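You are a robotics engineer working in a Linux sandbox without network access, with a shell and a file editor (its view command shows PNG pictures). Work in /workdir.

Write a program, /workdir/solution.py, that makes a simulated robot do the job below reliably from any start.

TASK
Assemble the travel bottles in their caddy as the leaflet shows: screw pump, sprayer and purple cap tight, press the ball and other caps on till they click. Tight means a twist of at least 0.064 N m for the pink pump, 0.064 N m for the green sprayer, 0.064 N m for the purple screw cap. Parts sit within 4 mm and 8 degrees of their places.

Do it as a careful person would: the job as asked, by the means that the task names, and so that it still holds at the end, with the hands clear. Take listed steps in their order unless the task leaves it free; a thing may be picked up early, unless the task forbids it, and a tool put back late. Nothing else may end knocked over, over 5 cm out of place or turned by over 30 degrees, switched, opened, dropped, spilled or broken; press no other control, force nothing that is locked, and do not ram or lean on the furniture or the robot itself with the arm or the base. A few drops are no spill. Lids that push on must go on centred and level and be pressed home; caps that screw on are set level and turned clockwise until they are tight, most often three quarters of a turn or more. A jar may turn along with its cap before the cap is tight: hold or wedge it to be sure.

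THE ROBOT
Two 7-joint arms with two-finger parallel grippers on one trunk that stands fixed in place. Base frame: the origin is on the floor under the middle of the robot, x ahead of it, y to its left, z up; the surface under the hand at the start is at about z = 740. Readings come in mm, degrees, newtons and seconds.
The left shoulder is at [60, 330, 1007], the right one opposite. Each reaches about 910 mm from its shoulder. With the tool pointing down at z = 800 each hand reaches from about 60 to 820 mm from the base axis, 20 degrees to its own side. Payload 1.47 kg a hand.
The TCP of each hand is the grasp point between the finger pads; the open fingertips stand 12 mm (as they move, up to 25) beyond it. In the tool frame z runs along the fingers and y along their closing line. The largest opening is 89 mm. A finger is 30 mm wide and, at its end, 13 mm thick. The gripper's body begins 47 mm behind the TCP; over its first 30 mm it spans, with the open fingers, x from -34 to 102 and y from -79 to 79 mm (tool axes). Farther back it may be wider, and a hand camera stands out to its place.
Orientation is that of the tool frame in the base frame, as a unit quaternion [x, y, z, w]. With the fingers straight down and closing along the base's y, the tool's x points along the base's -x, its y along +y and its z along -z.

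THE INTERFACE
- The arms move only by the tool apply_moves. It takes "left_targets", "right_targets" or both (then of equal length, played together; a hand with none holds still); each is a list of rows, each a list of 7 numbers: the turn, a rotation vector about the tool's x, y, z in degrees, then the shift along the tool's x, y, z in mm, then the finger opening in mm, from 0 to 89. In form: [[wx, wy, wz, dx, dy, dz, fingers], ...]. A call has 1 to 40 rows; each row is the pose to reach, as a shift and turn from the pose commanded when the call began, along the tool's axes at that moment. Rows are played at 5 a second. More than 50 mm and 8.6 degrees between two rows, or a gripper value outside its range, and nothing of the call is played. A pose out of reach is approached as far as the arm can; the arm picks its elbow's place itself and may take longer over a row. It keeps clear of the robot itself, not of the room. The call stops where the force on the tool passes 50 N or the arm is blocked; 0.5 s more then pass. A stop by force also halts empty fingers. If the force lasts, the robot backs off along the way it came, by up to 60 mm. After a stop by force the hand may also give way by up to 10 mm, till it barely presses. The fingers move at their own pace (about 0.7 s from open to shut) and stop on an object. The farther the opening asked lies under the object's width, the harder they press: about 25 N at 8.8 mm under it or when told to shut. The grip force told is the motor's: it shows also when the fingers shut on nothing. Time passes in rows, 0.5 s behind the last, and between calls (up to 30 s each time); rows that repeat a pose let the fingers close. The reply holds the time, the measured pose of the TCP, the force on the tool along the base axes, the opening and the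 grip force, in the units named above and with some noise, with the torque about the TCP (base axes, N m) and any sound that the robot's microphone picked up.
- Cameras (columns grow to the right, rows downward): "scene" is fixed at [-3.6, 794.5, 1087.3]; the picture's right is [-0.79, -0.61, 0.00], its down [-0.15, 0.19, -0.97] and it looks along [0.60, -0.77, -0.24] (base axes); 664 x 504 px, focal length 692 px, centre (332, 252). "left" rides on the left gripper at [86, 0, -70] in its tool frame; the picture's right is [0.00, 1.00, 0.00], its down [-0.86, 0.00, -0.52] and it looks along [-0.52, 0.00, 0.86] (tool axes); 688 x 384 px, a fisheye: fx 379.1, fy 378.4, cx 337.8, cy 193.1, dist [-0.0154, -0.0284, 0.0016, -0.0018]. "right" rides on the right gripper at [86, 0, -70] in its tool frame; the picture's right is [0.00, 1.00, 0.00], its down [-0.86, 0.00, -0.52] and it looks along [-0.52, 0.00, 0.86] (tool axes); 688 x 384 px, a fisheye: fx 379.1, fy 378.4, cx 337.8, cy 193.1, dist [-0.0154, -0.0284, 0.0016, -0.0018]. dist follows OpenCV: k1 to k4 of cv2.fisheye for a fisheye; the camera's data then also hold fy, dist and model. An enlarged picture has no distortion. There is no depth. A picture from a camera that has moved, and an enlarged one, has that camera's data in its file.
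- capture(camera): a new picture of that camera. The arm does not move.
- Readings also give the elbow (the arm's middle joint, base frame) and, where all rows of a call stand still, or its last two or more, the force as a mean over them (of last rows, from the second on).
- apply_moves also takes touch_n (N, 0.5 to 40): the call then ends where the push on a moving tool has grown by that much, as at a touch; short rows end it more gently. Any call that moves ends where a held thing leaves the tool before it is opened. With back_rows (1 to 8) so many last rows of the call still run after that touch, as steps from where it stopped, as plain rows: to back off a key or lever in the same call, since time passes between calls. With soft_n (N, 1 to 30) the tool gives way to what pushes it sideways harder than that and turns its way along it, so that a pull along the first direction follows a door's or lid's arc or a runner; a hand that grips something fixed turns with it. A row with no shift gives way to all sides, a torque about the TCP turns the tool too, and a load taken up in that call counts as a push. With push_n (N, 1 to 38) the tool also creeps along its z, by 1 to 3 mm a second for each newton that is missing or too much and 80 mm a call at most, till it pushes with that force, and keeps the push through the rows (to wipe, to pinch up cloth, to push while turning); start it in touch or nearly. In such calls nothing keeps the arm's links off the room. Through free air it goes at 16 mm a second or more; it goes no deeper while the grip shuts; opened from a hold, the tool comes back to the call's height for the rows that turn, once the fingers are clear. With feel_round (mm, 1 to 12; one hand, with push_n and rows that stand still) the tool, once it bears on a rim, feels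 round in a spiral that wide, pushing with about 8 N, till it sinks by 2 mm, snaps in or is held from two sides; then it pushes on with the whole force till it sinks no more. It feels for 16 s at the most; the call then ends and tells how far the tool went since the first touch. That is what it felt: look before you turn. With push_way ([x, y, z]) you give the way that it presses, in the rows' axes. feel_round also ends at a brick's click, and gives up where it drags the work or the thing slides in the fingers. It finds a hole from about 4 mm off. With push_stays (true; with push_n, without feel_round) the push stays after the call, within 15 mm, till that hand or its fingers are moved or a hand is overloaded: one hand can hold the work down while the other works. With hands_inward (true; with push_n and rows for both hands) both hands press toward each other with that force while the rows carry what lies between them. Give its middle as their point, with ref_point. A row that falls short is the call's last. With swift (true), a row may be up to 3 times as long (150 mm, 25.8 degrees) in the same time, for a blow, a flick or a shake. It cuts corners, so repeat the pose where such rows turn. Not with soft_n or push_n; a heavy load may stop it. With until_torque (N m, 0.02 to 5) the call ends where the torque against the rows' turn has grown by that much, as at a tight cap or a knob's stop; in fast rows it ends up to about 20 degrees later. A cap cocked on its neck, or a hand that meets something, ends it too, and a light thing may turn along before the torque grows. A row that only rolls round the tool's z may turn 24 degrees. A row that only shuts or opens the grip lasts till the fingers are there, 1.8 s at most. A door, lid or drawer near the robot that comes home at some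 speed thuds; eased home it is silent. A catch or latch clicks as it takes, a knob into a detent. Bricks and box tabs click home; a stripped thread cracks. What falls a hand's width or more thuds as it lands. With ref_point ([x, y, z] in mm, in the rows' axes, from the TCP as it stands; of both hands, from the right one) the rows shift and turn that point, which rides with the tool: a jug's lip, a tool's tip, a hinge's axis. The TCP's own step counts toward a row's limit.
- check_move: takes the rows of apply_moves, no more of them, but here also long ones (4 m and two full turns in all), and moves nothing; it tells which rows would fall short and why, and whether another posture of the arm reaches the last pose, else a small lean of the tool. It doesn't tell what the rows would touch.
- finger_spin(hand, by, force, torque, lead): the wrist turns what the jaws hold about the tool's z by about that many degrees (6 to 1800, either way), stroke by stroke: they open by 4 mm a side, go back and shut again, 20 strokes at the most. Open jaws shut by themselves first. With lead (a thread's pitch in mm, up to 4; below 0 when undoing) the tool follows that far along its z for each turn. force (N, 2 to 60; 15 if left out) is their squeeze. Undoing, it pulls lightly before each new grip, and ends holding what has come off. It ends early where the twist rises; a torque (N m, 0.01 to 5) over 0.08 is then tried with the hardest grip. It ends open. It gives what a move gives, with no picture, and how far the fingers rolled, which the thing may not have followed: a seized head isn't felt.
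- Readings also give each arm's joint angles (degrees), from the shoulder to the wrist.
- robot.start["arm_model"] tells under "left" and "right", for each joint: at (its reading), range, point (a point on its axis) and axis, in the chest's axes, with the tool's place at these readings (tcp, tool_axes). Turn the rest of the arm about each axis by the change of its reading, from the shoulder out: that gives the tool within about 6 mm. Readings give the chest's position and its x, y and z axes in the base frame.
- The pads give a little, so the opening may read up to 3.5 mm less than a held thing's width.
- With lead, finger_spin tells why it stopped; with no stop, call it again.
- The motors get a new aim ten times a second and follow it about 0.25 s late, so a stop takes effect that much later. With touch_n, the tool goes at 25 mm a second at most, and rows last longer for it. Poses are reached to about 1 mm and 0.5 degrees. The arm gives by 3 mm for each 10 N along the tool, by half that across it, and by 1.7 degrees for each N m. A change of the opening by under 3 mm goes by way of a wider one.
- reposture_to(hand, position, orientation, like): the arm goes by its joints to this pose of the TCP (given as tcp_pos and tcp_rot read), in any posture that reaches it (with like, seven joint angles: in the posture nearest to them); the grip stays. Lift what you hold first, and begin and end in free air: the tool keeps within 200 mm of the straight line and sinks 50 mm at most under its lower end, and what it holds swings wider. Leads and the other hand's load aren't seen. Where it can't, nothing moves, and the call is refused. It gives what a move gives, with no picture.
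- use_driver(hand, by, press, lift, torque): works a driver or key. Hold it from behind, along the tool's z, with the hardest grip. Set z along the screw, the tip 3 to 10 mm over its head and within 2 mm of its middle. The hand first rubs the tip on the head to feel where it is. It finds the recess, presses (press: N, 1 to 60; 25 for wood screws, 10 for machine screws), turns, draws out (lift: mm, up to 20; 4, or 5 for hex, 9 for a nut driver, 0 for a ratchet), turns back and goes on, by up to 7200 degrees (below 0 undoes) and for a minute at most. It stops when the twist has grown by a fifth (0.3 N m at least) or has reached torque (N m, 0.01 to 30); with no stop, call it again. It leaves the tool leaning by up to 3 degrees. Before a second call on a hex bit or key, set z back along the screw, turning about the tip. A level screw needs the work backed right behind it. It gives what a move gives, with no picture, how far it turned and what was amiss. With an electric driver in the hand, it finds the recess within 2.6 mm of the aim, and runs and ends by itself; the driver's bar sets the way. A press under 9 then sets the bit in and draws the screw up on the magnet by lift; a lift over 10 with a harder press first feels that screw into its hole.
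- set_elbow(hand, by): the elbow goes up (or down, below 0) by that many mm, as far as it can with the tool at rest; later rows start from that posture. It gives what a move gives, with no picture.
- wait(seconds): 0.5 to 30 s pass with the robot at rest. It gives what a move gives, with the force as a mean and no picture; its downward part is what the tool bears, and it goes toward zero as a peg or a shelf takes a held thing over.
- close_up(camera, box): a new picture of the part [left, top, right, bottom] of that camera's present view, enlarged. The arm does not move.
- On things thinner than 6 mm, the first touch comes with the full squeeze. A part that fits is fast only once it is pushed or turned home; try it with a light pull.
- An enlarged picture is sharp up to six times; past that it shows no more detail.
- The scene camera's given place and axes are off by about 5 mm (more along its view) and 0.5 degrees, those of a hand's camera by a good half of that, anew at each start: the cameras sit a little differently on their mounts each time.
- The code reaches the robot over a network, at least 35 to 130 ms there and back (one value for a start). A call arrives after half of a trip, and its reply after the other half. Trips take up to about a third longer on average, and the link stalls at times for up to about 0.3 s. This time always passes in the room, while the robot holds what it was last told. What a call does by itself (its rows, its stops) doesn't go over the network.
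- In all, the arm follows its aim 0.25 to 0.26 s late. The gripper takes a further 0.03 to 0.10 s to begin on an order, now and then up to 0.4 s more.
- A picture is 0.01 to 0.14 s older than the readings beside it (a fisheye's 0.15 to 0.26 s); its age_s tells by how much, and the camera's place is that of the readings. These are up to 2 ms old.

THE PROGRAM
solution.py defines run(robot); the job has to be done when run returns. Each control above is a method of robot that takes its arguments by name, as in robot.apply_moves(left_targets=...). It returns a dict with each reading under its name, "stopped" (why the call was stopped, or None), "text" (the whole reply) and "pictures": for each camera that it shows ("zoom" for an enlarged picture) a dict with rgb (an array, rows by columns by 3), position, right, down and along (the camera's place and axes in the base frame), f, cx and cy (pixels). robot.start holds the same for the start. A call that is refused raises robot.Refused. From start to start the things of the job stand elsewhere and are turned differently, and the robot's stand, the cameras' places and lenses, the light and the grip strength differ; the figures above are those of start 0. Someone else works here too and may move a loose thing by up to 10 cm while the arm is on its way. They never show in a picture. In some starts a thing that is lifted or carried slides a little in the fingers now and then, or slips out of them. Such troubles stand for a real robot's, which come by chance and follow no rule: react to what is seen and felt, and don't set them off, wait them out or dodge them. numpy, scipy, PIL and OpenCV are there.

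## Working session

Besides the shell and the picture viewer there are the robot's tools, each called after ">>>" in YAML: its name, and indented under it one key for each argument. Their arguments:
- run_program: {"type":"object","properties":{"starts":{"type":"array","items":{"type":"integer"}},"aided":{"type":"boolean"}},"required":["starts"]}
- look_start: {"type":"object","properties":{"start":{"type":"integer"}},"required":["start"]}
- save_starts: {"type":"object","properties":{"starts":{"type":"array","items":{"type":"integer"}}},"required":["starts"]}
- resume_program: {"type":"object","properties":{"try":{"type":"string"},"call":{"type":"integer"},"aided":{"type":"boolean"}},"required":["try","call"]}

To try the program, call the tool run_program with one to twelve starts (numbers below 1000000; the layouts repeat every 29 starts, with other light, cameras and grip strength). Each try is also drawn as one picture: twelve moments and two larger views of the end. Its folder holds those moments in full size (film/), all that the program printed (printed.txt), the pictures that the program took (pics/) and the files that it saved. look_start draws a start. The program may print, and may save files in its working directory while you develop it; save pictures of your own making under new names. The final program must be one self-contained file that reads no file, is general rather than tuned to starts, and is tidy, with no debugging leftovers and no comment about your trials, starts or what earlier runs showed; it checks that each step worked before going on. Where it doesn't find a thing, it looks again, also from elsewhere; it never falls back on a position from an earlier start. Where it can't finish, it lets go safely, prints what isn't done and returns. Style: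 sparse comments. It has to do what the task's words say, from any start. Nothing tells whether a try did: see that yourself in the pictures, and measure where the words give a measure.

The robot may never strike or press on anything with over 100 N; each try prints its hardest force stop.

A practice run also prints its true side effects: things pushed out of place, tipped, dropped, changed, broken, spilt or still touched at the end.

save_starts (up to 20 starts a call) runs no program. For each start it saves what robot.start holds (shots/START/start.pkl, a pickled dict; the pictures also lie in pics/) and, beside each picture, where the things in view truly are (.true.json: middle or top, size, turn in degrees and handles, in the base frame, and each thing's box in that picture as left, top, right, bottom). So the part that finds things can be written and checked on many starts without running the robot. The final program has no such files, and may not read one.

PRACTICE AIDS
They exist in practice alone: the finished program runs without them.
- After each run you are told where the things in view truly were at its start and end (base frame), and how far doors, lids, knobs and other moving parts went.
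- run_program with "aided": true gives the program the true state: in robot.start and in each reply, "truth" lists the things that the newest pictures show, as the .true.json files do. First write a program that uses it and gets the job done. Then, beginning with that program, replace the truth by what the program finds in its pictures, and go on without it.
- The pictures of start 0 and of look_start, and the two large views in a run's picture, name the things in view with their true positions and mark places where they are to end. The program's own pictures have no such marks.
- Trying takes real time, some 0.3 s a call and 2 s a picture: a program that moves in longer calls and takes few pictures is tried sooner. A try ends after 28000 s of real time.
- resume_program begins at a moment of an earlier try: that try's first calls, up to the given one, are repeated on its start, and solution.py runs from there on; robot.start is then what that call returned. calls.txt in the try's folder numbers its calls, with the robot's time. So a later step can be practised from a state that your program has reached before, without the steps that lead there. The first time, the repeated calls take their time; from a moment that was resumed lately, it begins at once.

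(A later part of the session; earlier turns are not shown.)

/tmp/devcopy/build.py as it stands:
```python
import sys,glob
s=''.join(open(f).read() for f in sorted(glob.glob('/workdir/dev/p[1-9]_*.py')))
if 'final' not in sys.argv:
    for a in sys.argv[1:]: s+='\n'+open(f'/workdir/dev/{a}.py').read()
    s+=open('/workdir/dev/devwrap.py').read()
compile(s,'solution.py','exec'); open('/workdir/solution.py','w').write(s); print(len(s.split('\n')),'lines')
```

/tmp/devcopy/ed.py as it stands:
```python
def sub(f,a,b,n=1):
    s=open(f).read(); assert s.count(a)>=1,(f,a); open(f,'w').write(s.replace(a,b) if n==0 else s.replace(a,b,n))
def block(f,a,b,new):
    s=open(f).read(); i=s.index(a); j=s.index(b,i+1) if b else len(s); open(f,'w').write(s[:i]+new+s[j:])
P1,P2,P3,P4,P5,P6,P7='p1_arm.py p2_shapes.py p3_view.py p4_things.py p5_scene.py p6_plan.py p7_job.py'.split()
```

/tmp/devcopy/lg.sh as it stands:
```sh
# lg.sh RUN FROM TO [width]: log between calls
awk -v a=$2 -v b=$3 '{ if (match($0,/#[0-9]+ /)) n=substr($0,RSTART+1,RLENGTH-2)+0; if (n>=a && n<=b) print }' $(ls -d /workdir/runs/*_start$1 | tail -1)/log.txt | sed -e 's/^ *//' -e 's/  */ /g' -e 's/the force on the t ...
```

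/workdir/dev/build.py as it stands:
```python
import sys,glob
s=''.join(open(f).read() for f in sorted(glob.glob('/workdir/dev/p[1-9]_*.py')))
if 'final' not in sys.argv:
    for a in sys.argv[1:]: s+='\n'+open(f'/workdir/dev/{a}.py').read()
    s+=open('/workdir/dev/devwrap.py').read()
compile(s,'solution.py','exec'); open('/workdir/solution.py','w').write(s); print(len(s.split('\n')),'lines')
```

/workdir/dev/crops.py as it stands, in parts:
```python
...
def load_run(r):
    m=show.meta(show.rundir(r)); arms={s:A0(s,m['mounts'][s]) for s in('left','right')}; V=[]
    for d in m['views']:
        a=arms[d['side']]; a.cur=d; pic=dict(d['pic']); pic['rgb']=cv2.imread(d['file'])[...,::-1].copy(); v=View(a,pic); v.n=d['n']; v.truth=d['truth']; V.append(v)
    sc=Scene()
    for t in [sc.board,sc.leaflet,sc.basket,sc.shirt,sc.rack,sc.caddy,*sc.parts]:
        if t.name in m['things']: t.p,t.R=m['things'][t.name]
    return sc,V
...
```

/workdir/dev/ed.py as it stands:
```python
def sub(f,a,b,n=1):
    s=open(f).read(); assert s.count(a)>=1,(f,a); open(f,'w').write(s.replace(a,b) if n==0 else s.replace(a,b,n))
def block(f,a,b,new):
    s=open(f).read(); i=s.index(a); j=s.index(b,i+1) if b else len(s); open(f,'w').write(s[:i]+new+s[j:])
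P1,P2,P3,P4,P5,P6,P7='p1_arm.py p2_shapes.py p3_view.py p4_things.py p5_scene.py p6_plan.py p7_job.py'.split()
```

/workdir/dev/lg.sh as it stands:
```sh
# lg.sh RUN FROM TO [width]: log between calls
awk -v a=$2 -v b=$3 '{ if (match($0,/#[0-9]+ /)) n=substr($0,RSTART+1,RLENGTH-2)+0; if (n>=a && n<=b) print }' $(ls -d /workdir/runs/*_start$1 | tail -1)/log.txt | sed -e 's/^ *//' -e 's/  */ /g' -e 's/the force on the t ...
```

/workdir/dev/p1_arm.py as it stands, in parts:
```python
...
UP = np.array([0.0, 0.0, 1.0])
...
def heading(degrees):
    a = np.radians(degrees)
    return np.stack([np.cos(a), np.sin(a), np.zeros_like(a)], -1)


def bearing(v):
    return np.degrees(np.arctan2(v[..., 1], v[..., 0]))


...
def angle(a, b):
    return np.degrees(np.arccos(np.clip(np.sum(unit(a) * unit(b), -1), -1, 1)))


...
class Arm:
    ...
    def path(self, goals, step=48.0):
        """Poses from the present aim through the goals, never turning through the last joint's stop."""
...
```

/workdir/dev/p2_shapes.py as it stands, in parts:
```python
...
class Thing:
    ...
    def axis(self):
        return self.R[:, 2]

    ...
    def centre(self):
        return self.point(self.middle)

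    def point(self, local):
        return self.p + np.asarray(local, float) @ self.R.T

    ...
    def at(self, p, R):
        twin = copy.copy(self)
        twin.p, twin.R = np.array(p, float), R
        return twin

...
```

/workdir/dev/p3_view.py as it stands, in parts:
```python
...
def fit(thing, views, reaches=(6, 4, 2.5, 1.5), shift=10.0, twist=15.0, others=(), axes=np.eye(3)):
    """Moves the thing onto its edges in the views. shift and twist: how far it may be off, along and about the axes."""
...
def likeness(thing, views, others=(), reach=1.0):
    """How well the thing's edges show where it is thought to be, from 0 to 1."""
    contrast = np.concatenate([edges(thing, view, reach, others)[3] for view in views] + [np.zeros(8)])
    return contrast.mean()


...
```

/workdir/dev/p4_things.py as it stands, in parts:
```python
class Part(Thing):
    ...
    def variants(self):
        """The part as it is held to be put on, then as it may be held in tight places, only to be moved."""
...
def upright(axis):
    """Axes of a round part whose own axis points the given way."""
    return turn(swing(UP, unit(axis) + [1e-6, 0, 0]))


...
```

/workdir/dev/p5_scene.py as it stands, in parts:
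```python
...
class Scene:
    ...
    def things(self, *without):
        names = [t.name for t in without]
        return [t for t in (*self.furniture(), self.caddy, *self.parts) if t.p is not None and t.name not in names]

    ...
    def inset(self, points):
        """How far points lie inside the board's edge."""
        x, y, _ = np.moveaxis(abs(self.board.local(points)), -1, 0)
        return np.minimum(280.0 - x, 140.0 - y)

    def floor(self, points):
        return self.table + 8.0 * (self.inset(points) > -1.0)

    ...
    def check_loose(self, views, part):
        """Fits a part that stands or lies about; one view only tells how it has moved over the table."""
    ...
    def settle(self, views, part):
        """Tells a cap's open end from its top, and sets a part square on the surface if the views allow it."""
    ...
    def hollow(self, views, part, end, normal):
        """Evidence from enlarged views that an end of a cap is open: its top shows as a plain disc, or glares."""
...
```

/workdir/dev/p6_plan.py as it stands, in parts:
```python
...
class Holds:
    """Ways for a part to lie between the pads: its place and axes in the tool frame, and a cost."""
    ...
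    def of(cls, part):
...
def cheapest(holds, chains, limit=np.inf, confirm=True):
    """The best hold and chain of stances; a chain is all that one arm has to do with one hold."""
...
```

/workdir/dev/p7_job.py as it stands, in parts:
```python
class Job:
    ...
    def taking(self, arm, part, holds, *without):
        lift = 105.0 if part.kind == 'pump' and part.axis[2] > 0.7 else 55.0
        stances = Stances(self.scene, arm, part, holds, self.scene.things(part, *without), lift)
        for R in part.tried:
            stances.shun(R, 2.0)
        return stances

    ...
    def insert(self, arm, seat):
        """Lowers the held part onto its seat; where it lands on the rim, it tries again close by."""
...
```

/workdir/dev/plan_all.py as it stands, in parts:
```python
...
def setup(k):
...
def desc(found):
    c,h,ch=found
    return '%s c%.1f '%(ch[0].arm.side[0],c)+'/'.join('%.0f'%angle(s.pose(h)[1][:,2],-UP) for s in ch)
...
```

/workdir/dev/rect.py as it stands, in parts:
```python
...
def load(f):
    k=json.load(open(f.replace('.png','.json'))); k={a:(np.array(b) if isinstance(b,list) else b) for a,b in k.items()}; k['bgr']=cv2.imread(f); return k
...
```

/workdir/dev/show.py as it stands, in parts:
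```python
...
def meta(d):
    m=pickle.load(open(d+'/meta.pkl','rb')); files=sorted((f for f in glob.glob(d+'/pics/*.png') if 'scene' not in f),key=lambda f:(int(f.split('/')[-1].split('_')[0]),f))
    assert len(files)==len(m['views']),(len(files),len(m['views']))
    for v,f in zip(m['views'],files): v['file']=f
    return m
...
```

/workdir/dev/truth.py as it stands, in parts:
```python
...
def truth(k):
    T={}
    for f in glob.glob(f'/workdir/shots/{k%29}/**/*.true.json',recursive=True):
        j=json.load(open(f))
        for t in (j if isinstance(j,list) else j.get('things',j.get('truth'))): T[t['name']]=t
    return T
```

>>> run_program:
  starts: [226,230,215,223]
  aided: true

```text
start 226: the program ran to its end; ended at 524 s after 376 calls; force stops 0; side effects: none; picture: runs/029_start226/film.png
truly, at the start (base frame, mm): white bottle caddy middle [307.0, 226.0, 762.0], turned -18.0 degrees; pink travel bottle middle [501.0, 274.0, 786.0], turned -134.0 degrees; green travel bottle middle [588.0, 98.0, 757.0], turned 97.0 degrees; purple travel bottle middle [493.0, 160.0, 786.0], turned 73.0 degrees; pink pump middle [430.0, 142.0, 761.0], turned 32.0 degrees; pink bottle cap middle [297.0, -75.0, 762.0], turned -13.0 degrees; green sprayer middle [309.0, 51.0, 761.0], turned -132.0 degrees; green bottle cap middle [433.0, 84.0, 761.0], turned -12.0 degrees; white roller ball middle [483.0, 25.0, 769.0], turned -88.0 degrees; purple screw cap middle [368.0, -98.0, 763.0], turned 63.0 degrees; wooden pump rack middle [486.0, -51.0, 780.0], turned -88.0 degrees; travel bottle leaflet middle [724.0, 92.0, 873.0], turned -92.0 degrees; blue felt board middle [394.0, 106.0, 744.0], turned -88.0 degrees
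truly, at the end (base frame, mm): white bottle caddy middle [315.0, 226.0, 762.0], turned -22.0 degrees; pink travel bottle middle [501.0, 274.0, 786.0], turned -134.0 degrees; green travel bottle middle [586.0, 118.0, 757.0], turned 95.0 degrees; purple travel bottle middle [371.0, 203.0, 790.0], turned 72.0 degrees; pink pump middle [432.0, 143.0, 760.0], turned 32.0 degrees; pink bottle cap middle [297.0, -75.0, 762.0], turned -13.0 degrees; green sprayer middle [308.0, 57.0, 766.0], turned -136.0 degrees; green bottle cap middle [433.0, 84.0, 761.0], turned -12.0 degrees; white roller ball middle [544.0, 84.0, 748.0], turned 43.0 degrees; purple screw cap middle [368.0, -98.0, 763.0], turned 63.0 degrees; lilac t-shirt middle [497.0, 598.0, 788.0]; white washing basket middle [475.0, 590.0, 785.0], turned -180.0 degrees; folded lilac t-shirt middle [419.0, -384.0, 769.0], turned -89.0 degrees; folded lilac t-shirt middle [436.0, -379.0, 749.0], turned -91.0 degrees
DROP 126 [579.  39. 785.]
TROUBLE 126 dropped
Setback: dropped.
TROUBLE 172 no way to bring the roller ball to its place
Setback: no way to bring the roller ball to its place.
TROUBLE 211 no way to bring the roller ball to its place
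Setback: no way to bring the roller ball to its place.
TROUBLE 250 no way to bring the roller ball to its place
Setback: no way to bring the roller ball to its place.
TROUBLE 290 no way to bring the roller ball to its place
Setback: no way to bring the roller ball to its place.
TROUBLE 329 no way to bring the roller ball to its place
Setback: no way to bring the roller ball to its place.
TROUBLE 368 no way to bring the roller ball to its place
Setback: no way to bring the roller ball to its place.
Not done: pink bottle, green bottle, pink pump, green sprayer, roller ball, purple screw cap, green cap, pink cap.
finished 1 calls 376 sim 523.8 cpu 102

start 230: the program ran to its end; ended at 225 s after 188 calls; force stops 0; side effects: none; picture: runs/029_start230/film.png
truly, at the start (base frame, mm): white bottle caddy middle [344.0, 134.0, 762.0], turned -18.0 degrees; pink travel bottle middle [507.0, 151.0, 786.0], turned 79.0 degrees; green travel bottle middle [456.0, 314.0, 786.0], turned 142.0 degrees; purple travel bottle middle [419.0, 245.0, 786.0], turned 147.0 degrees; pink pump middle [390.0, -93.0, 761.0], turned -125.0 degrees; pink bottle cap middle [268.0, 52.0, 762.0], turned 95.0 degrees; green sprayer middle [524.0, -230.0, 758.0], turned 83.0 degrees; green bottle cap middle [561.0, 110.0, 753.0], turned -95.0 degrees; white roller ball middle [476.0, -19.0, 769.0], turned -93.0 degrees; purple screw cap middle [304.0, -16.0, 763.0], turned -166.0 degrees; wooden pump rack middle [473.0, -94.0, 780.0], turned -93.0 degrees; blue felt board middle [396.0, 71.0, 744.0], turned -93.0 degrees; travel bottle leaflet middle [721.0, -19.0, 873.0], turned -85.0 degrees; folded lilac t-shirt middle [419.0, -434.0, 769.0], turned -89.0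 degrees; lilac t-shirt middle [497.0, 548.0, 788.0]; folded lilac t-shirt middle [436.0, -429.0, 749.0], turned -91.0 degrees
truly, at the end (base frame, mm): white bottle caddy middle [344.0, 134.0, 762.0], turned -18.0 degrees; pink travel bottle middle [507.0, 151.0, 786.0], turned 79.0 degrees; green travel bottle middle [456.0, 314.0, 786.0], turned 142.0 degrees; purple travel bottle middle [401.0, 115.0, 790.0], turned 127.0 degrees; pink pump middle [388.0, -95.0, 760.0], turned -125.0 degrees; pink bottle cap middle [268.0, 52.0, 762.0], turned 95.0 degrees; green sprayer middle [524.0, -230.0, 758.0], turned 83.0 degrees; green bottle cap middle [561.0, 110.0, 753.0], turned -95.0 degrees; white roller ball middle [401.0, 115.0, 832.0], turned -111.0 degrees; purple screw cap middle [304.0, -16.0, 763.0], turned -166.0 degrees; lilac t-shirt middle [497.0, 548.0, 788.0]; white washing basket middle [475.0, 540.0, 785.0], turned -180.0 degrees; folded lilac t-shirt middle [419.0, -434.0, 769.0], turned -89.0 degrees; folded lilac t-shirt middle [436.0, -429.0, 749.0], turned -91.0 degrees
DROP 108 [ 368. -154.  792.]
TROUBLE 108 dropped
Setback: dropped.
Not done: pink bottle, green bottle, pink pump, green sprayer, purple screw cap, green cap, pink cap.
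finished 2 calls 188 sim 224.8 cpu 30

start 215: the program ran to its end; ended at 366 s after 309 calls; force stops 0; side effects: none; picture: runs/029_start215/film.png
truly, at the start (base frame, mm): white bottle caddy middle [401.0, 220.0, 762.0], turned 103.0 degrees; pink travel bottle middle [631.0, 166.0, 786.0], turned -56.0 degrees; green travel bottle middle [542.0, 229.0, 786.0], turned 120.0 degrees; purple travel bottle middle [577.0, 334.0, 786.0], turned 70.0 degrees; pink pump middle [394.0, -108.0, 762.0], turned -92.0 degrees; pink bottle cap middle [418.0, -65.0, 762.0], turned 50.0 degrees; green sprayer middle [797.0, -184.0, 758.0], turned -119.0 degrees; green bottle cap middle [687.0, 164.0, 753.0], turned 91.0 degrees; white roller ball middle [616.0, -21.0, 769.0], turned -90.0 degrees; purple screw cap middle [395.0, 17.0, 763.0], turned 167.0 degrees; wooden pump rack middle [616.0, -96.0, 780.0], turned -90.0 degrees; blue felt board middle [531.0, 64.0, 744.0], turned -90.0 degrees; folded lilac t-shirt middle [569.0, -434.0, 769.0], turned -89.0 degrees; travel bottle leaflet middle [855.0, 174.0, 873.0], turned -82.0 degrees; lilac t-shirt middle [647.0, 548.0, 788.0]; white washing basket middle [625.0, 540.0, 785.0], turned -180.0 degrees
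truly, at the end (base frame, mm): white bottle caddy middle [416.0, 221.0, 762.0], turned 104.0 degrees; pink travel bottle middle [631.0, 166.0, 786.0], turned -56.0 degrees; green travel bottle middle [543.0, 229.0, 786.0], turned 120.0 degrees; purple travel bottle middle [402.0, 279.0, 790.0], turned 152.0 degrees; pink pump middle [394.0, -109.0, 762.0], turned -92.0 degrees; pink bottle cap middle [418.0, -65.0, 762.0], turned 50.0 degrees; green sprayer middle [797.0, -184.0, 758.0], turned -119.0 degrees; green bottle cap middle [687.0, 164.0, 753.0], turned 91.0 degrees; white roller ball middle [402.0, 279.0, 832.0], turned -28.0 degrees; purple screw cap middle [395.0, 17.0, 763.0], turned 167.0 degrees; folded lilac t-shirt middle [569.0, -434.0, 769.0], turned -89.0 degrees; white washing basket middle [625.0, 540.0, 785.0], turned -180.0 degrees; lilac t-shirt middle [647.0, 548.0, 788.0]; folded lilac t-shirt middle [586.0, -429.0, 749.0], turned -91.0 degrees
TROUBLE 79 the left arm was stopped on its way (stopped in row 11 (left hand): the held thing left the tool; the commanded pose is now the measured one)
Setback: the left arm was stopped on its way (stopped in row 11 (left hand): the held thing left the tool; the commanded pose is now the measured one).
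DROP 224 [ 531. -154.  792.]
TROUBLE 224 dropped
Setback: dropped.
Not done: pink bottle, green bottle, pink pump, green sprayer, purple screw cap, green cap, pink cap.
finished 2 calls 309 sim 366.3 cpu 44

start 223: the program ran to its end; ended at 634 s after 478 calls; force stops 0; side effects: none; picture: runs/029_start223/film.png
truly, at the start (base frame, mm): white bottle caddy middle [481.0, 168.0, 762.0], turned -6.0 degrees; pink travel bottle middle [568.0, 258.0, 786.0], turned 46.0 degrees; green travel bottle middle [429.0, 420.0, 778.0], turned 14.0 degrees; purple travel bottle middle [371.0, 249.0, 778.0], turned 127.0 degrees; pink pump middle [454.0, -18.0, 761.0], turned -80.0 degrees; pink bottle cap middle [408.0, -3.0, 762.0], turned 45.0 degrees; green sprayer middle [728.0, 240.0, 754.0], turned 150.0 degrees; green bottle cap middle [524.0, -91.0, 761.0], turned -147.0 degrees; white roller ball middle [620.0, 25.0, 769.0], turned -90.0 degrees; purple screw cap middle [574.0, 90.0, 763.0], turned 162.0 degrees; blue felt board middle [535.0, 110.0, 744.0], turned -90.0 degrees; wooden pump rack middle [620.0, -50.0, 780.0], turned -90.0 degrees; white washing basket middle [625.0, 590.0, 785.0], turned -180.0 degrees; lilac t-shirt middle [647.0, 598.0, 788.0]
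truly, at the end (base frame, mm): white bottle caddy middle [483.0, 167.0, 762.0], turned -7.0 degrees; pink travel bottle middle [568.0, 258.0, 786.0], turned 46.0 degrees; green travel bottle middle [429.0, 420.0, 778.0], turned 14.0 degrees; purple travel bottle middle [543.0, 160.0, 790.0], turned 122.0 degrees; pink pump middle [453.0, -15.0, 762.0], turned -82.0 degrees; pink bottle cap middle [408.0, -3.0, 762.0], turned 45.0 degrees; green sprayer middle [728.0, 240.0, 754.0], turned 150.0 degrees; green bottle cap middle [529.0, -92.0, 761.0], turned -142.0 degrees; white roller ball middle [543.0, 160.0, 834.0], turned -23.0 degrees; purple screw cap middle [574.0, 90.0, 763.0], turned 162.0 degrees; white washing basket middle [625.0, 590.0, 785.0], turned -180.0 degrees; lilac t-shirt middle [647.0, 598.0, 788.0]
DROP 114 [476. -89. 793.]
TROUBLE 114 dropped
Setback: dropped.
TROUBLE 173 the fingers missed the roller ball
Setback: the fingers missed the roller ball.
TROUBLE 267 the roller ball did not click
Setback: the roller ball did not click.
TROUBLE 318 the roller ball did not click
Setback: the roller ball did not click.
TROUBLE 369 the roller ball did not click
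Setback: the roller ball did not click.
TROUBLE 420 the roller ball did not click
Setback: the roller ball did not click.
TROUBLE 471 the roller ball did not click
Setback: the roller ball did not click.
Not done: pink bottle, green bottle, pink pump, green sprayer, roller ball, purple screw cap, green cap, pink cap.
finished 1 calls 478 sim 634.3 cpu 69
```

```bash
cd /workdir/dev; f(){ bash lg.sh $1 $2 $3 190 | grep -E "ball|TROUBLE|snap|push_n|touch_n" | grep -vE "^> (plan|study|examine|fetch|find_parts|check_caddy|check_loose)"; }; echo 226; f 226 160 172; echo 230; f 230 140 188; echo 215; f 215 255 309
```

```text
226
found roller ball p[550.4 77. 747.5] tilt 76.7 az 134 ERR[-0.7 0.4 1.9] truetilt 90
fit roller ball [167, 172] like 0.38 moved [-0.2 -0.4 -0.6] p[550. 76.5 746.7] tilt 75.6 az 132 ERR[-0.9 -0. 1.3] truetilt 90
> relay roller ball True
> free roller ball
!! TROUBLE no way to bring the roller ball to its place
230
fit roller ball [144, 148] like 0.69 moved [-0.9 0.2 0.6] p[ 376. -207.3 755.1] tilt 87.4 az 104 ERR[-0.5 -0.1 -0.4] truetilt 90
> put_on roller ball (5.74,327,(left,left))
> take roller ball (5.74,327,(left,left))
fit roller ball [162] like 0.68 moved [-0.2 0.5 -0. ] p[ 375.9 -206.8 755.1] tilt 87.4 az 104 ERR[-0.7 0.4 -0.4] truetilt 90
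> close_on left roller ball [ 370.1 -184. 778. ] yaw-76/lean52
#164 l 1 {'touch_n': 4.0} t194 [ 369.9 -184.5 777. ] F [-0.5 0.9 0.3] Tz 0.01 w 24.5 g 0.0 j [ -82 -40 137 121 138 39 -130] 
#167 l 2 {'touch_n': 2.5} t197 [ 370. -184.3 808.4] F [ 0.4 0. -0.8] Tz 0.01 w 15.3 g 28.0 j [ -80 -35 135 122 133 36 -128] 
> bring left roller ball 35.00 
fit roller ball [172] like 0.02 moved [-0. -0. -0.] p[400.7 114.7 859.9] tilt 0.1 az 147 ERR[-0.3 0.7 0.4] truetilt 3
fit roller ball [172] like 0.01 moved [ 0. -0. 0.] p[399.3 115.7 857.4] tilt 0.1 az 147 ERR[-1.7 1.7 -2.1] truetilt 3
> insert left roller ball
#174 l 1 {'touch_n': 3.0} t207 [417.4 104.1 853.2] F [ 0. -0.4 0.7] Tz 0.0 w 15.3 g 27.9 j [-101 -45 120 98 28 95 -24] 
#179 l 16 {'push_n': 4.0} t215 [417.6 103.8 845.4] F [0.3 2.1 4. ] Tz -0.04 w 15.3 g 27.9 j [-101 -46 120 98 28 95 -24] ['heard: snap']
> release left roller ball
> check_mounted (v183) roller ball
fit roller ball [183] like 0.48 moved [ 0. 0. -1.6] p[399.4 115.6 820.1] tilt 0.2 az -0 ERR[-1.6 0.6 -1.4] truetilt 0
215
found roller ball p[ 532.4 -159.5 756.7] tilt 97.3 az 149 ERR[ 0.5 0.9 -0.6] truetilt 90
fit roller ball [262, 266] like 0.74 moved [-1.6 -0.4 0.4] p[ 530.9 -159.8 755.6] tilt 90.0 az 149 ERR[-1.1 0.5 -0.4] truetilt 90
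> put_on roller ball (6.08,327,(left,left))
> take roller ball (6.08,327,(left,left))
fit roller ball [281] like 0.66 moved [-0.2 -0.2 -0. ] p[ 530.7 -160.1 755.6] tilt 90.0 az 149 ERR[-1.4 0.3 -0.4] truetilt 90
> close_on left roller ball [ 509.6 -147.5 777.4] yaw-31/lean55
#283 l 1 {'touch_n': 4.0} t334 [ 510.1 -148.5 777.8] F [0.3 0.8 0.1] Tz -0.04 w 25.0 g 0.2 j [ 50 39 -2 105 -141 22 154] 
#287 l 2 {'touch_n': 2.5} t338 [ 509.2 -147.7 808.4] F [0.3 0.1 0.1] Tz -0.03 w 15.3 g 28.2 j [ 52 35 -4 106 -138 19 152] 
> bring left roller ball 35.00 
fit roller ball [292] like 0.04 moved [ 0. 0. -0.] p[400.7 278.2 859. ] tilt 0.2 az 172 ERR[-2.3 0.1 1.5] truetilt 2
fit roller ball [292] like 0.04 moved [-0. -0. -0.] p[392.8 279.3 847.4] tilt 0.2 az 172 ERR[-10.2 1.3 -10.1] truetilt 2
> insert left roller ball
#295 l 1 {'touch_n': 3.0} t349 [422. 273.8 856. ] F [ 0.2 -1.6 0. ] Tz 0.0 w 15.3 g 28.2 j [-16 19 27 114 -6 83 7] 
#300 l 16 {'push_n': 4.0} t357 [422.5 274.9 846.9] F [-0.6 1. 3.8] Tz -0.03 w 15.3 g 28.0 j [-16 20 26 114 -7 82 6] ['heard: snap']
> release left roller ball
> check_mounted (v304) roller ball
fit roller ball [304] like 0.23 moved [ 0. 0. -1.8] p[400. 278.7 820.2] tilt 0.0 az 0 ERR[-2. -0.3 -1.3] truetilt 0
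```

```bash
cd /workdir/dev; f(){ bash lg.sh $1 $2 $3 190 | grep -E "ball|TROUBLE|snap|push_n|touch_n| w 0" | grep -vE "^> (plan|study|examine|fetch|find_parts|check_caddy)"; }; echo 223; f 223 145 268
```

```text
223
found roller ball p[506.7 -93.1 747.9] tilt 0.0 az -2 ERR[0.7 0.9 0.4] truetilt 151
> check_loose (v149,v154) roller ball
fit roller ball [149, 154] like 0.57 moved [-0.8 -0.9 2.4] p[505.2 -92. 750.5] tilt 10.5 az -72 ERR[-0.2 0.1 2.9] truetilt 151
fit roller ball [149, 154] like 0.50 moved [-0.2 0. -0. ] p[505.6 -94. 747.9] tilt 0.0 az 3 ERR[-0.4 -0. 0.4] truetilt 151
> put_on roller ball (-2.23,0,(left,left))
> take roller ball (-2.23,0,(left,left))
> check_loose (v168) roller ball
fit roller ball [168] like 0.53 moved [ 3.5 -0.2 -0. ] p[508.7 -92.2 750.5] tilt 10.5 az -73 ERR[ 3.3 -0. 2.9] truetilt 151
> close_on left roller ball [ 500.9 -100.9 784. ] yaw16/lean11
#170 l 1 {'touch_n': 4.0} t210 [ 501.9 -101.4 784.8] F [-0.2 -0.8 1.2] Tz 0.0 w 24.5 g 0.0 j [ 70 55 -38 74 27 70 48] 
!! TROUBLE the fingers missed the roller ball
found roller ball p[508. -91.8 748. ] tilt 0.0 az -2 ERR[1. 0.2 0.5] truetilt 152
> check_loose (v211,v215) roller ball
fit roller ball [211, 215] like 0.61 moved [-1.2 -0. 0.3] p[503.3 -91.7 748.9] tilt 17.7 az -2 ERR[-0.5 0.2 0.9] truetilt 152
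fit roller ball [211, 215] like 0.48 moved [-0.5 -0.1 -0.1] p[506.3 -91.9 747.9] tilt 0.0 az -7 ERR[-0.7 0.1 0.4] truetilt 152
> put_on roller ball (-0.39,207,(right,right))
> take roller ball (-0.39,207,(right,right))
> check_loose (v231) roller ball
fit roller ball [231] like 0.53 moved [ 1.6 -1.1 -0. ] p[504.9 -92.8 748.9] tilt 17.7 az -3 ERR[ 1.1 -0.9 0.9] truetilt 152
> close_on right roller ball [498.7 -92.4 782.3] yaw-3/lean2
#233 r 1 {'touch_n': 4.0} t297 [499.1 -92.9 781.1] F [-0.8 0.3 -0.3] Tz 0.04 w 24.8 g 0.0 j [ 73 30 -45 122 32 38 10] 
#236 r 2 {'touch_n': 2.5} t300 [498.7 -92.1 811.8] F [-0.3 0.3 0.1] Tz 0.01 w 15.2 g 24.0 j [ 76 26 -48 122 27 42 13] 
> bring right roller ball 35.00 
fit roller ball [241] like 0.48 moved [ 0.6 0. -0.2] p[541.2 157.6 856.5] tilt 0.1 az -134 ERR[0.2 0.6 1. ] truetilt 168
fit roller ball [241] like 0.47 moved [ 0.4 -0.3 -0.1] p[541.2 157.4 855.6] tilt 1.1 az -134 ERR[0.3 0.5 0.1] truetilt 168
> insert right roller ball
#244 r 1 {'touch_n': 3.0} t310 [529.2 147.8 860.6] F [0.5 0.2 0.4] Tz 0.02 w 15.2 g 24.2 j [ 70 36 -29 96 29 34 -18] 
#245 r 16 {'push_n': 4.0} t314 [529.9 148.4 853.8] F [0.8 0.3 4. ] Tz 0.01 w 15.2 g 23.6 j [ 70 37 -28 96 30 32 -19] 
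#246 r 12 {'push_n': 16.0} t317 [532.2 150.6 853.1] F [-2.8 -1.9 16.1] Tz 0.08 w 15.2 g 24.1 j [ 69 37 -28 97 30 31 -19] 
> release right roller ball
> fasten roller ball
> check_mounted (v254,v258) roller ball
fit roller ball [254, 258] like 0.65 moved [-0.3 0.5 1.2] p[541.4 160. 824.1] tilt 1.2 az 0 ERR[ 0.6 -0.9 0.6] truetilt 170
> press left roller ball
> free_turn left roller ball [541.9 159.7 869.4] 10
#260 l 6 t335 [541.9 158.6 893.6] F [ 0.2 0. -0.3] Tz 0.03 w 0.2 g 19.9 j [ 42 14 -24 114 7 54 -5] 
#261 l 1 {'touch_n': 3.0} t336 [541.5 159.8 870.2] F [ 0.9 -0.5 1.1] Tz -0.02 w 0.2 g 19.4 j [ 44 16 -26 116 9 51 -6] 
#262 l 10 {'push_n': 4.0} t339 [541.7 159.2 869. ] F [-0.7 0.9 3.4] Tz 0.0 w 0.2 g 17.6 j [ 44 16 -26 116 9 50 -6] 
#263 l 12 {'push_n': 8.0} t342 [542.9 158.6 868.8] F [-1.1 -0.4 6.7] Tz -0.03 w 0.2 g 18.0 j [ 44 16 -26 116 9 50 -6] 
#264 l 2 t343 [540.6 160.1 908.6] F [-0.4 -0.4 -1.1] Tz 0.01 w 0.2 g 18.9 j [ 44 12 -26 113 6 56 -5] 
> check_mounted (v267) roller ball
fit roller ball [267] like 0.39 moved [0. 0.1 1.7] p[543.4 159.7 825.8] tilt 0.1 az -0 ERR[ 1.4 -1.3 2.3] truetilt 178
!! TROUBLE the roller ball did not click
```

```bash
cd /workdir/dev; python3 show.py 4 380 s226 167 172 s230 144 148 s215 262 266 s223 149 154 211 215 254 258
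```

```text
(no output)
```

View /workdir/dev/v.png

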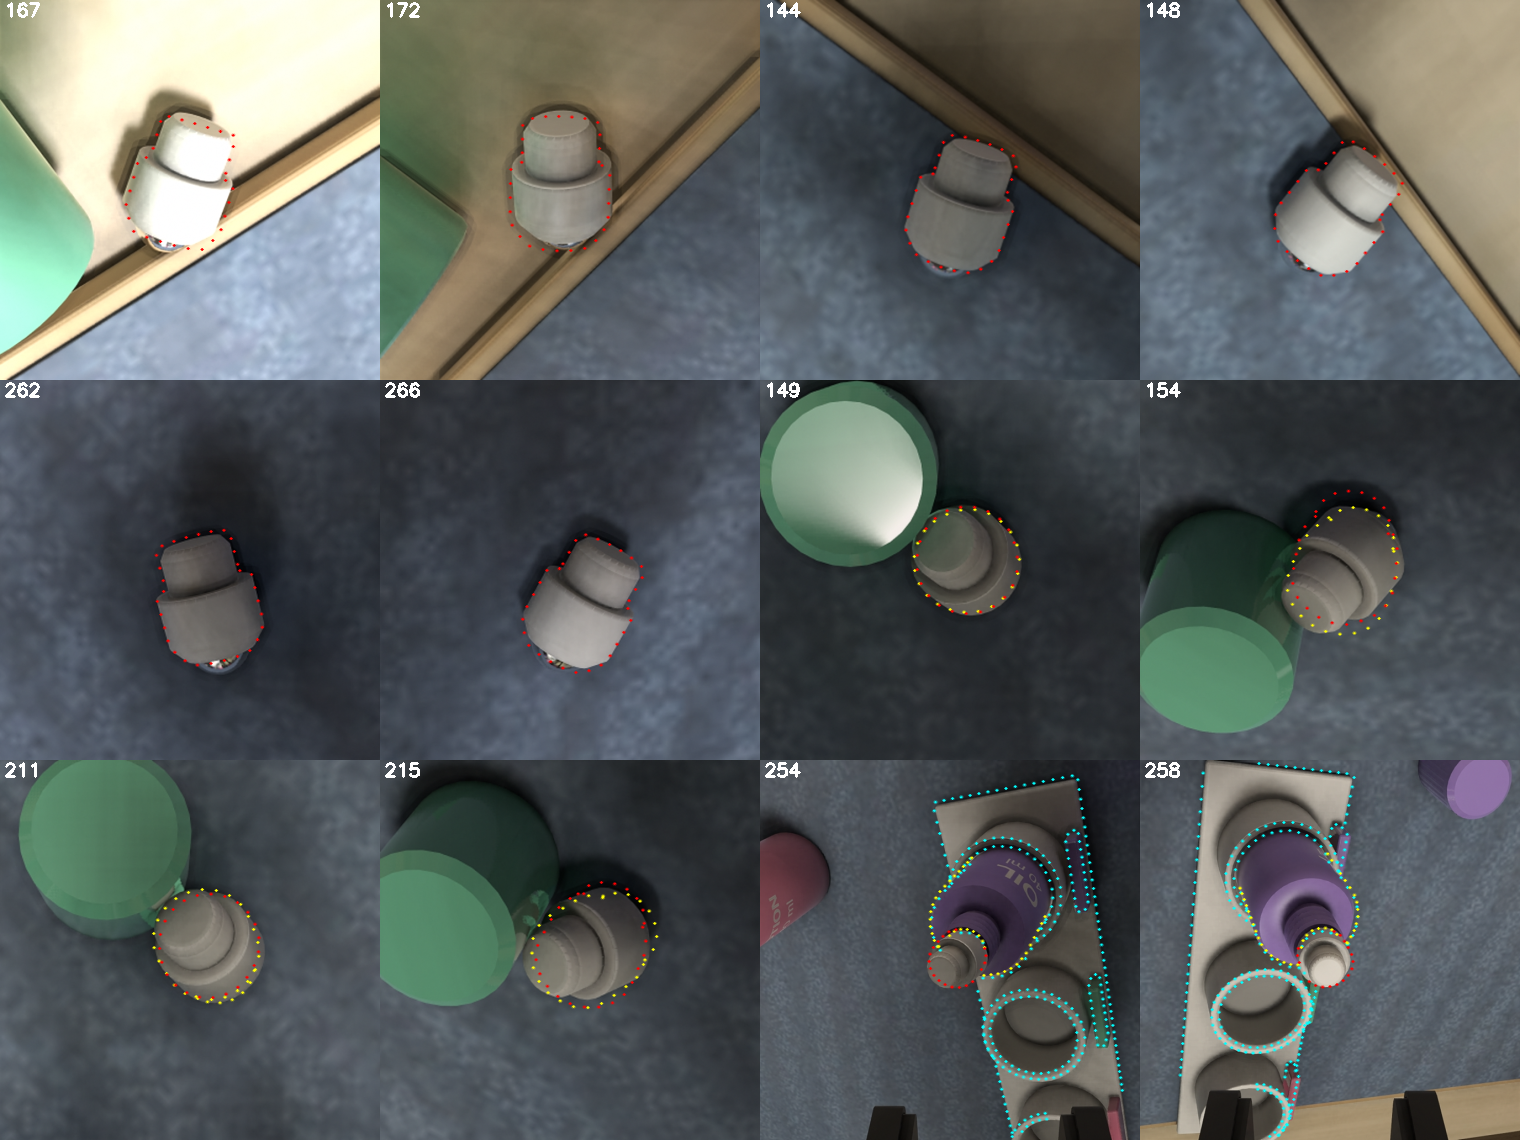

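```bash
cd /workdir/dev; cat > t_flip.py <<'EOF'
from crops import *
for run,pairs in (('029_start226',[(167,172),(206,211),(246,250)]),('029_start230',[(144,148)]),('029_start215',[(262,266)]),('029_start223',[(149,154),(211,215)])):
    sc,V=load_run(run); M={v.n:v for v in V}; ball=sc.steps[2][0]
    for pr in pairs:
        vs=[min(V,key=lambda v:abs(v.n-n)+99*(v.dist is not None)) for n in pr]; t=vs[-1].truth['white roller ball']; c=np.array(t['centre'],float)
        out=[]
        for s in (1,-1):
            a=np.cos(np.radians(t['tilt']))*UP+np.sin(np.radians(t['tilt']))*heading(np.array(t['yaw']+90.*s)); R=upright(a)
            for f in (1,-1):
                R=upright(a*f); q=ball.at(c-R@[0,0,10.5],R); q.spacing=1.5; sco=fit(q,vs,(4,2.5,1.5,1),others=sc.things(ball)); out.append('%.2f/%.2f t%.0f az%.0f z%.1f'%(sco,likeness(q,vs,sc.things(ball),.4),angle(q.axis,UP),bearing(q.axis),q.centre[2]))
        print(run,[v.n for v in vs],t['tilt'],' | '.join(out))
EOF
python3 t_flip.py
```

```text
029_start226 [167, 172] 90 0.38/0.20 t83 az132 z749.0 | 0.45/0.32 t47 az-52 z752.6 | 0.45/0.32 t47 az-52 z752.6 | 0.38/0.20 t83 az132 z749.0
029_start226 [207, 211] 90 0.42/0.23 t77 az131 z749.5 | 0.35/0.20 t108 az-46 z747.8 | 0.35/0.20 t108 az-46 z747.8 | 0.42/0.23 t77 az131 z749.5
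029_start226 [246, 250] 90 0.42/0.24 t78 az132 z749.4 | 0.35/0.19 t109 az-47 z747.1 | 0.35/0.19 t109 az-47 z747.1 | 0.42/0.24 t78 az132 z749.4
029_start230 [144, 148] 90 0.53/0.33 t64 az-74 z757.3 | 0.70/0.58 t87 az104 z755.8 | 0.70/0.58 t87 az104 z755.8 | 0.53/0.33 t64 az-74 z757.3
029_start215 [262, 266] 90 0.54/0.34 t88 az-29 z755.9 | 0.76/0.59 t88 az149 z755.8 | 0.76/0.59 t88 az149 z755.8 | 0.54/0.34 t88 az-29 z755.9
029_start223 [149, 154] 151 0.61/0.45 t165 az55 z756.0 | 0.60/0.45 t17 az-132 z758.3 | 0.69/0.55 t157 az163 z757.3 | 0.62/0.44 t25 az-9 z763.0
029_start223 [211, 215] 152 0.49/0.29 t156 az-10 z751.6 | 0.54/0.39 t26 az167 z756.3 | 0.69/0.54 t159 az-178 z756.2 | 0.63/0.35 t22 az3 z760.7
```

```bash
cd /workdir/dev; cat > /tmp/e4.py <<'EOF'
import sys; sys.path.insert(0,'/workdir/dev')
from ed import *
block(P5,"    def settle(self","    def hollow(self",'''    def settle(self, views, part):
        """Tells the ends of a cap or the ball apart, and sets a part square."""
        others, twins = self.things(part), [part]
        if part.kind == 'cap':
            ends = part.point([[0.0, 0.0, 0.0], [0.0, 0.0, part.corners[:, 2].max()]])
            doubt = 1.2 if part.axis[2] > 0.7 else 0.5 * part.handled
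            if self.hollow(views, part, ends[1], part.axis) - self.hollow(views, part, ends[0], -part.axis) > doubt:
                part.p, part.R = ends[1], upright(-part.axis)
        if part.kind == 'ball':
            twins.append(part.at(part.point(22.0 * UP), upright(-part.axis)))
            fit(twins[1], views, others=others)
        best = max(twins, key=lambda twin: (0.8 + 0.2 * self.square(views, twin)) * likeness(twin, views, others))
        part.p, part.R = best.p, best.R

    def square(self, views, part):
        """Stands or lays a part flat on the surface, if the views allow it."""
        lying = part.kind != 'bottle' and abs(part.axis[2]) < 0.4
        if part.kind == 'pump' or not lying and part.axis[2] < 0.9:
            return False
        R = upright(part.axis * [1, 1, 0] if lying else UP)
        twin = part.at(part.centre - R @ part.middle, R)
        twin.p[2] = self.floor(twin.centre) + lying * part.radius
        others, sunk = self.things(part), abs(twin.centre[2] - part.centre[2])
        score = fit(twin, views, (2.5, 1.5), (5, 5, 0.3), (0.01, 0.01, 10), others)
        if sunk > 4 or angle(twin.axis, part.axis) > 6 and score < 0.9 * likeness(part, views, others):
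            return False
        part.p, part.R = twin.p, twin.R
        return True

''')
EOF
python3 /tmp/e4.py; cat > t_flip2.py <<'EOF'
from crops import *
import plan_all
for run,pairs in (('029_start226',[(167,172),(206,211),(246,250)]),('029_start230',[(144,148)]),('029_start215',[(262,266)]),('029_start223',[(149,154),(211,215)])):
    sc,V=load_run(run); M={v.n:v for v in V}; ball=sc.steps[2][0]
    for pr in pairs:
        vs=[min(V,key=lambda v:abs(v.n-n)+99*(v.dist is not None)) for n in pr]; t=vs[-1].truth['white roller ball']; c=np.array(t['centre'],float)
        out=[]
        for s in (1,-1,0):
            a=np.cos(np.radians(t['tilt']))*UP+np.sin(np.radians(t['tilt']))*heading(np.array(t['yaw']+90.*s)); R=upright(a if s else UP)
            ball.p,ball.R=c-R@[0,0,10.5],R
            try: sc.check_loose(vs,ball)
            except Trouble: out.append('gone')
            q=ball; out.append('%.2f t%.0f az%.0f z%.1f'%(likeness(q,vs,sc.things(ball)),angle(q.axis,UP),bearing(q.axis),q.centre[2]))
        print(run,[v.n for v in vs],t['tilt'],' | '.join(out))
EOF
python3 t_flip2.py
```

```text
029_start226 [167, 172] 90 0.37 t90 az131 z747.5 | 0.41 t124 az142 z748.3 | 0.38 t24 az73 z747.3
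029_start226 [207, 211] 90 0.44 t77 az132 z749.4 | 0.44 t75 az131 z749.7 | 0.38 t169 az-116 z742.1
029_start226 [246, 250] 90 0.44 t77 az131 z749.5 | 0.39 t120 az143 z748.5 | 0.39 t167 az-113 z741.9
029_start230 [144, 148] 90 0.69 t90 az105 z754.9 | 0.69 t90 az104 z754.9 | 0.59 t31 az111 z755.8
029_start215 [262, 266] 90 0.74 t90 az149 z755.0 | 0.74 t90 az149 z755.0 | 0.59 t146 az-38 z753.3
029_start223 [149, 154] 151 0.60 t18 az-93 z759.2 | 0.65 t157 az161 z757.4 | 0.66 t160 az134 z757.8
029_start223 [211, 215] 152 0.51 t27 az166 z756.5 | 0.67 t157 az-176 z756.3 | 0.66 t158 az180 z756.3
```

```bash
cd /workdir/dev; cat > t_lie3.py <<'EOF'
from plan_all import *
import show
job=setup(226%29); sc=job.scene
m=pickle.load(open('/workdir/runs/029_start226/meta.pkl','rb'))['things']
for t in [sc.board,*sc.things()]:
    if t.name in m: t.p,t.R=m[t.name]
sc.mounted=[sc.steps[0][2]]; ball=sc.steps[2][0]; ball.R=upright(heading(np.array(131.))); ball.p=np.array([543.4,84.4,747.5])-ball.R@[0,0,10.5]
print(sc.inset(ball.centre))
for held in ball.variants():
  H=Holds.of(held)
  for arm in job.arms:
    for wo in ([],[sc.steps[0][1]]):
        s=job.taking(arm,held,H,*wo); f=cheapest(H,[[s]],np.inf,False); print(held.spread,arm.side,len(wo),f and (desc(f),H.p[f[1]]))
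EOF
python3 t_lie3.py
```

```text
-7.827103401839736
25 left 0 None
25 left 1 None
25 right 0 None
25 right 1 None
20 left 0 None
20 left 1 None
20 right 0 None
20 right 1 None
```

```bash
cd /workdir/dev; python3 build.py; cat > ok.py <<'EOF'
import sys,glob,re
for d in sorted(glob.glob(f'/workdir/runs/{sys.argv[1]}_start*')):
    print(d.split('/')[-1], '|'.join(l[:110] for l in open(d+'/printed.txt').read().split('\n') if l and not l.startswith('Setback')))
EOF
```

```text
1986 lines
```

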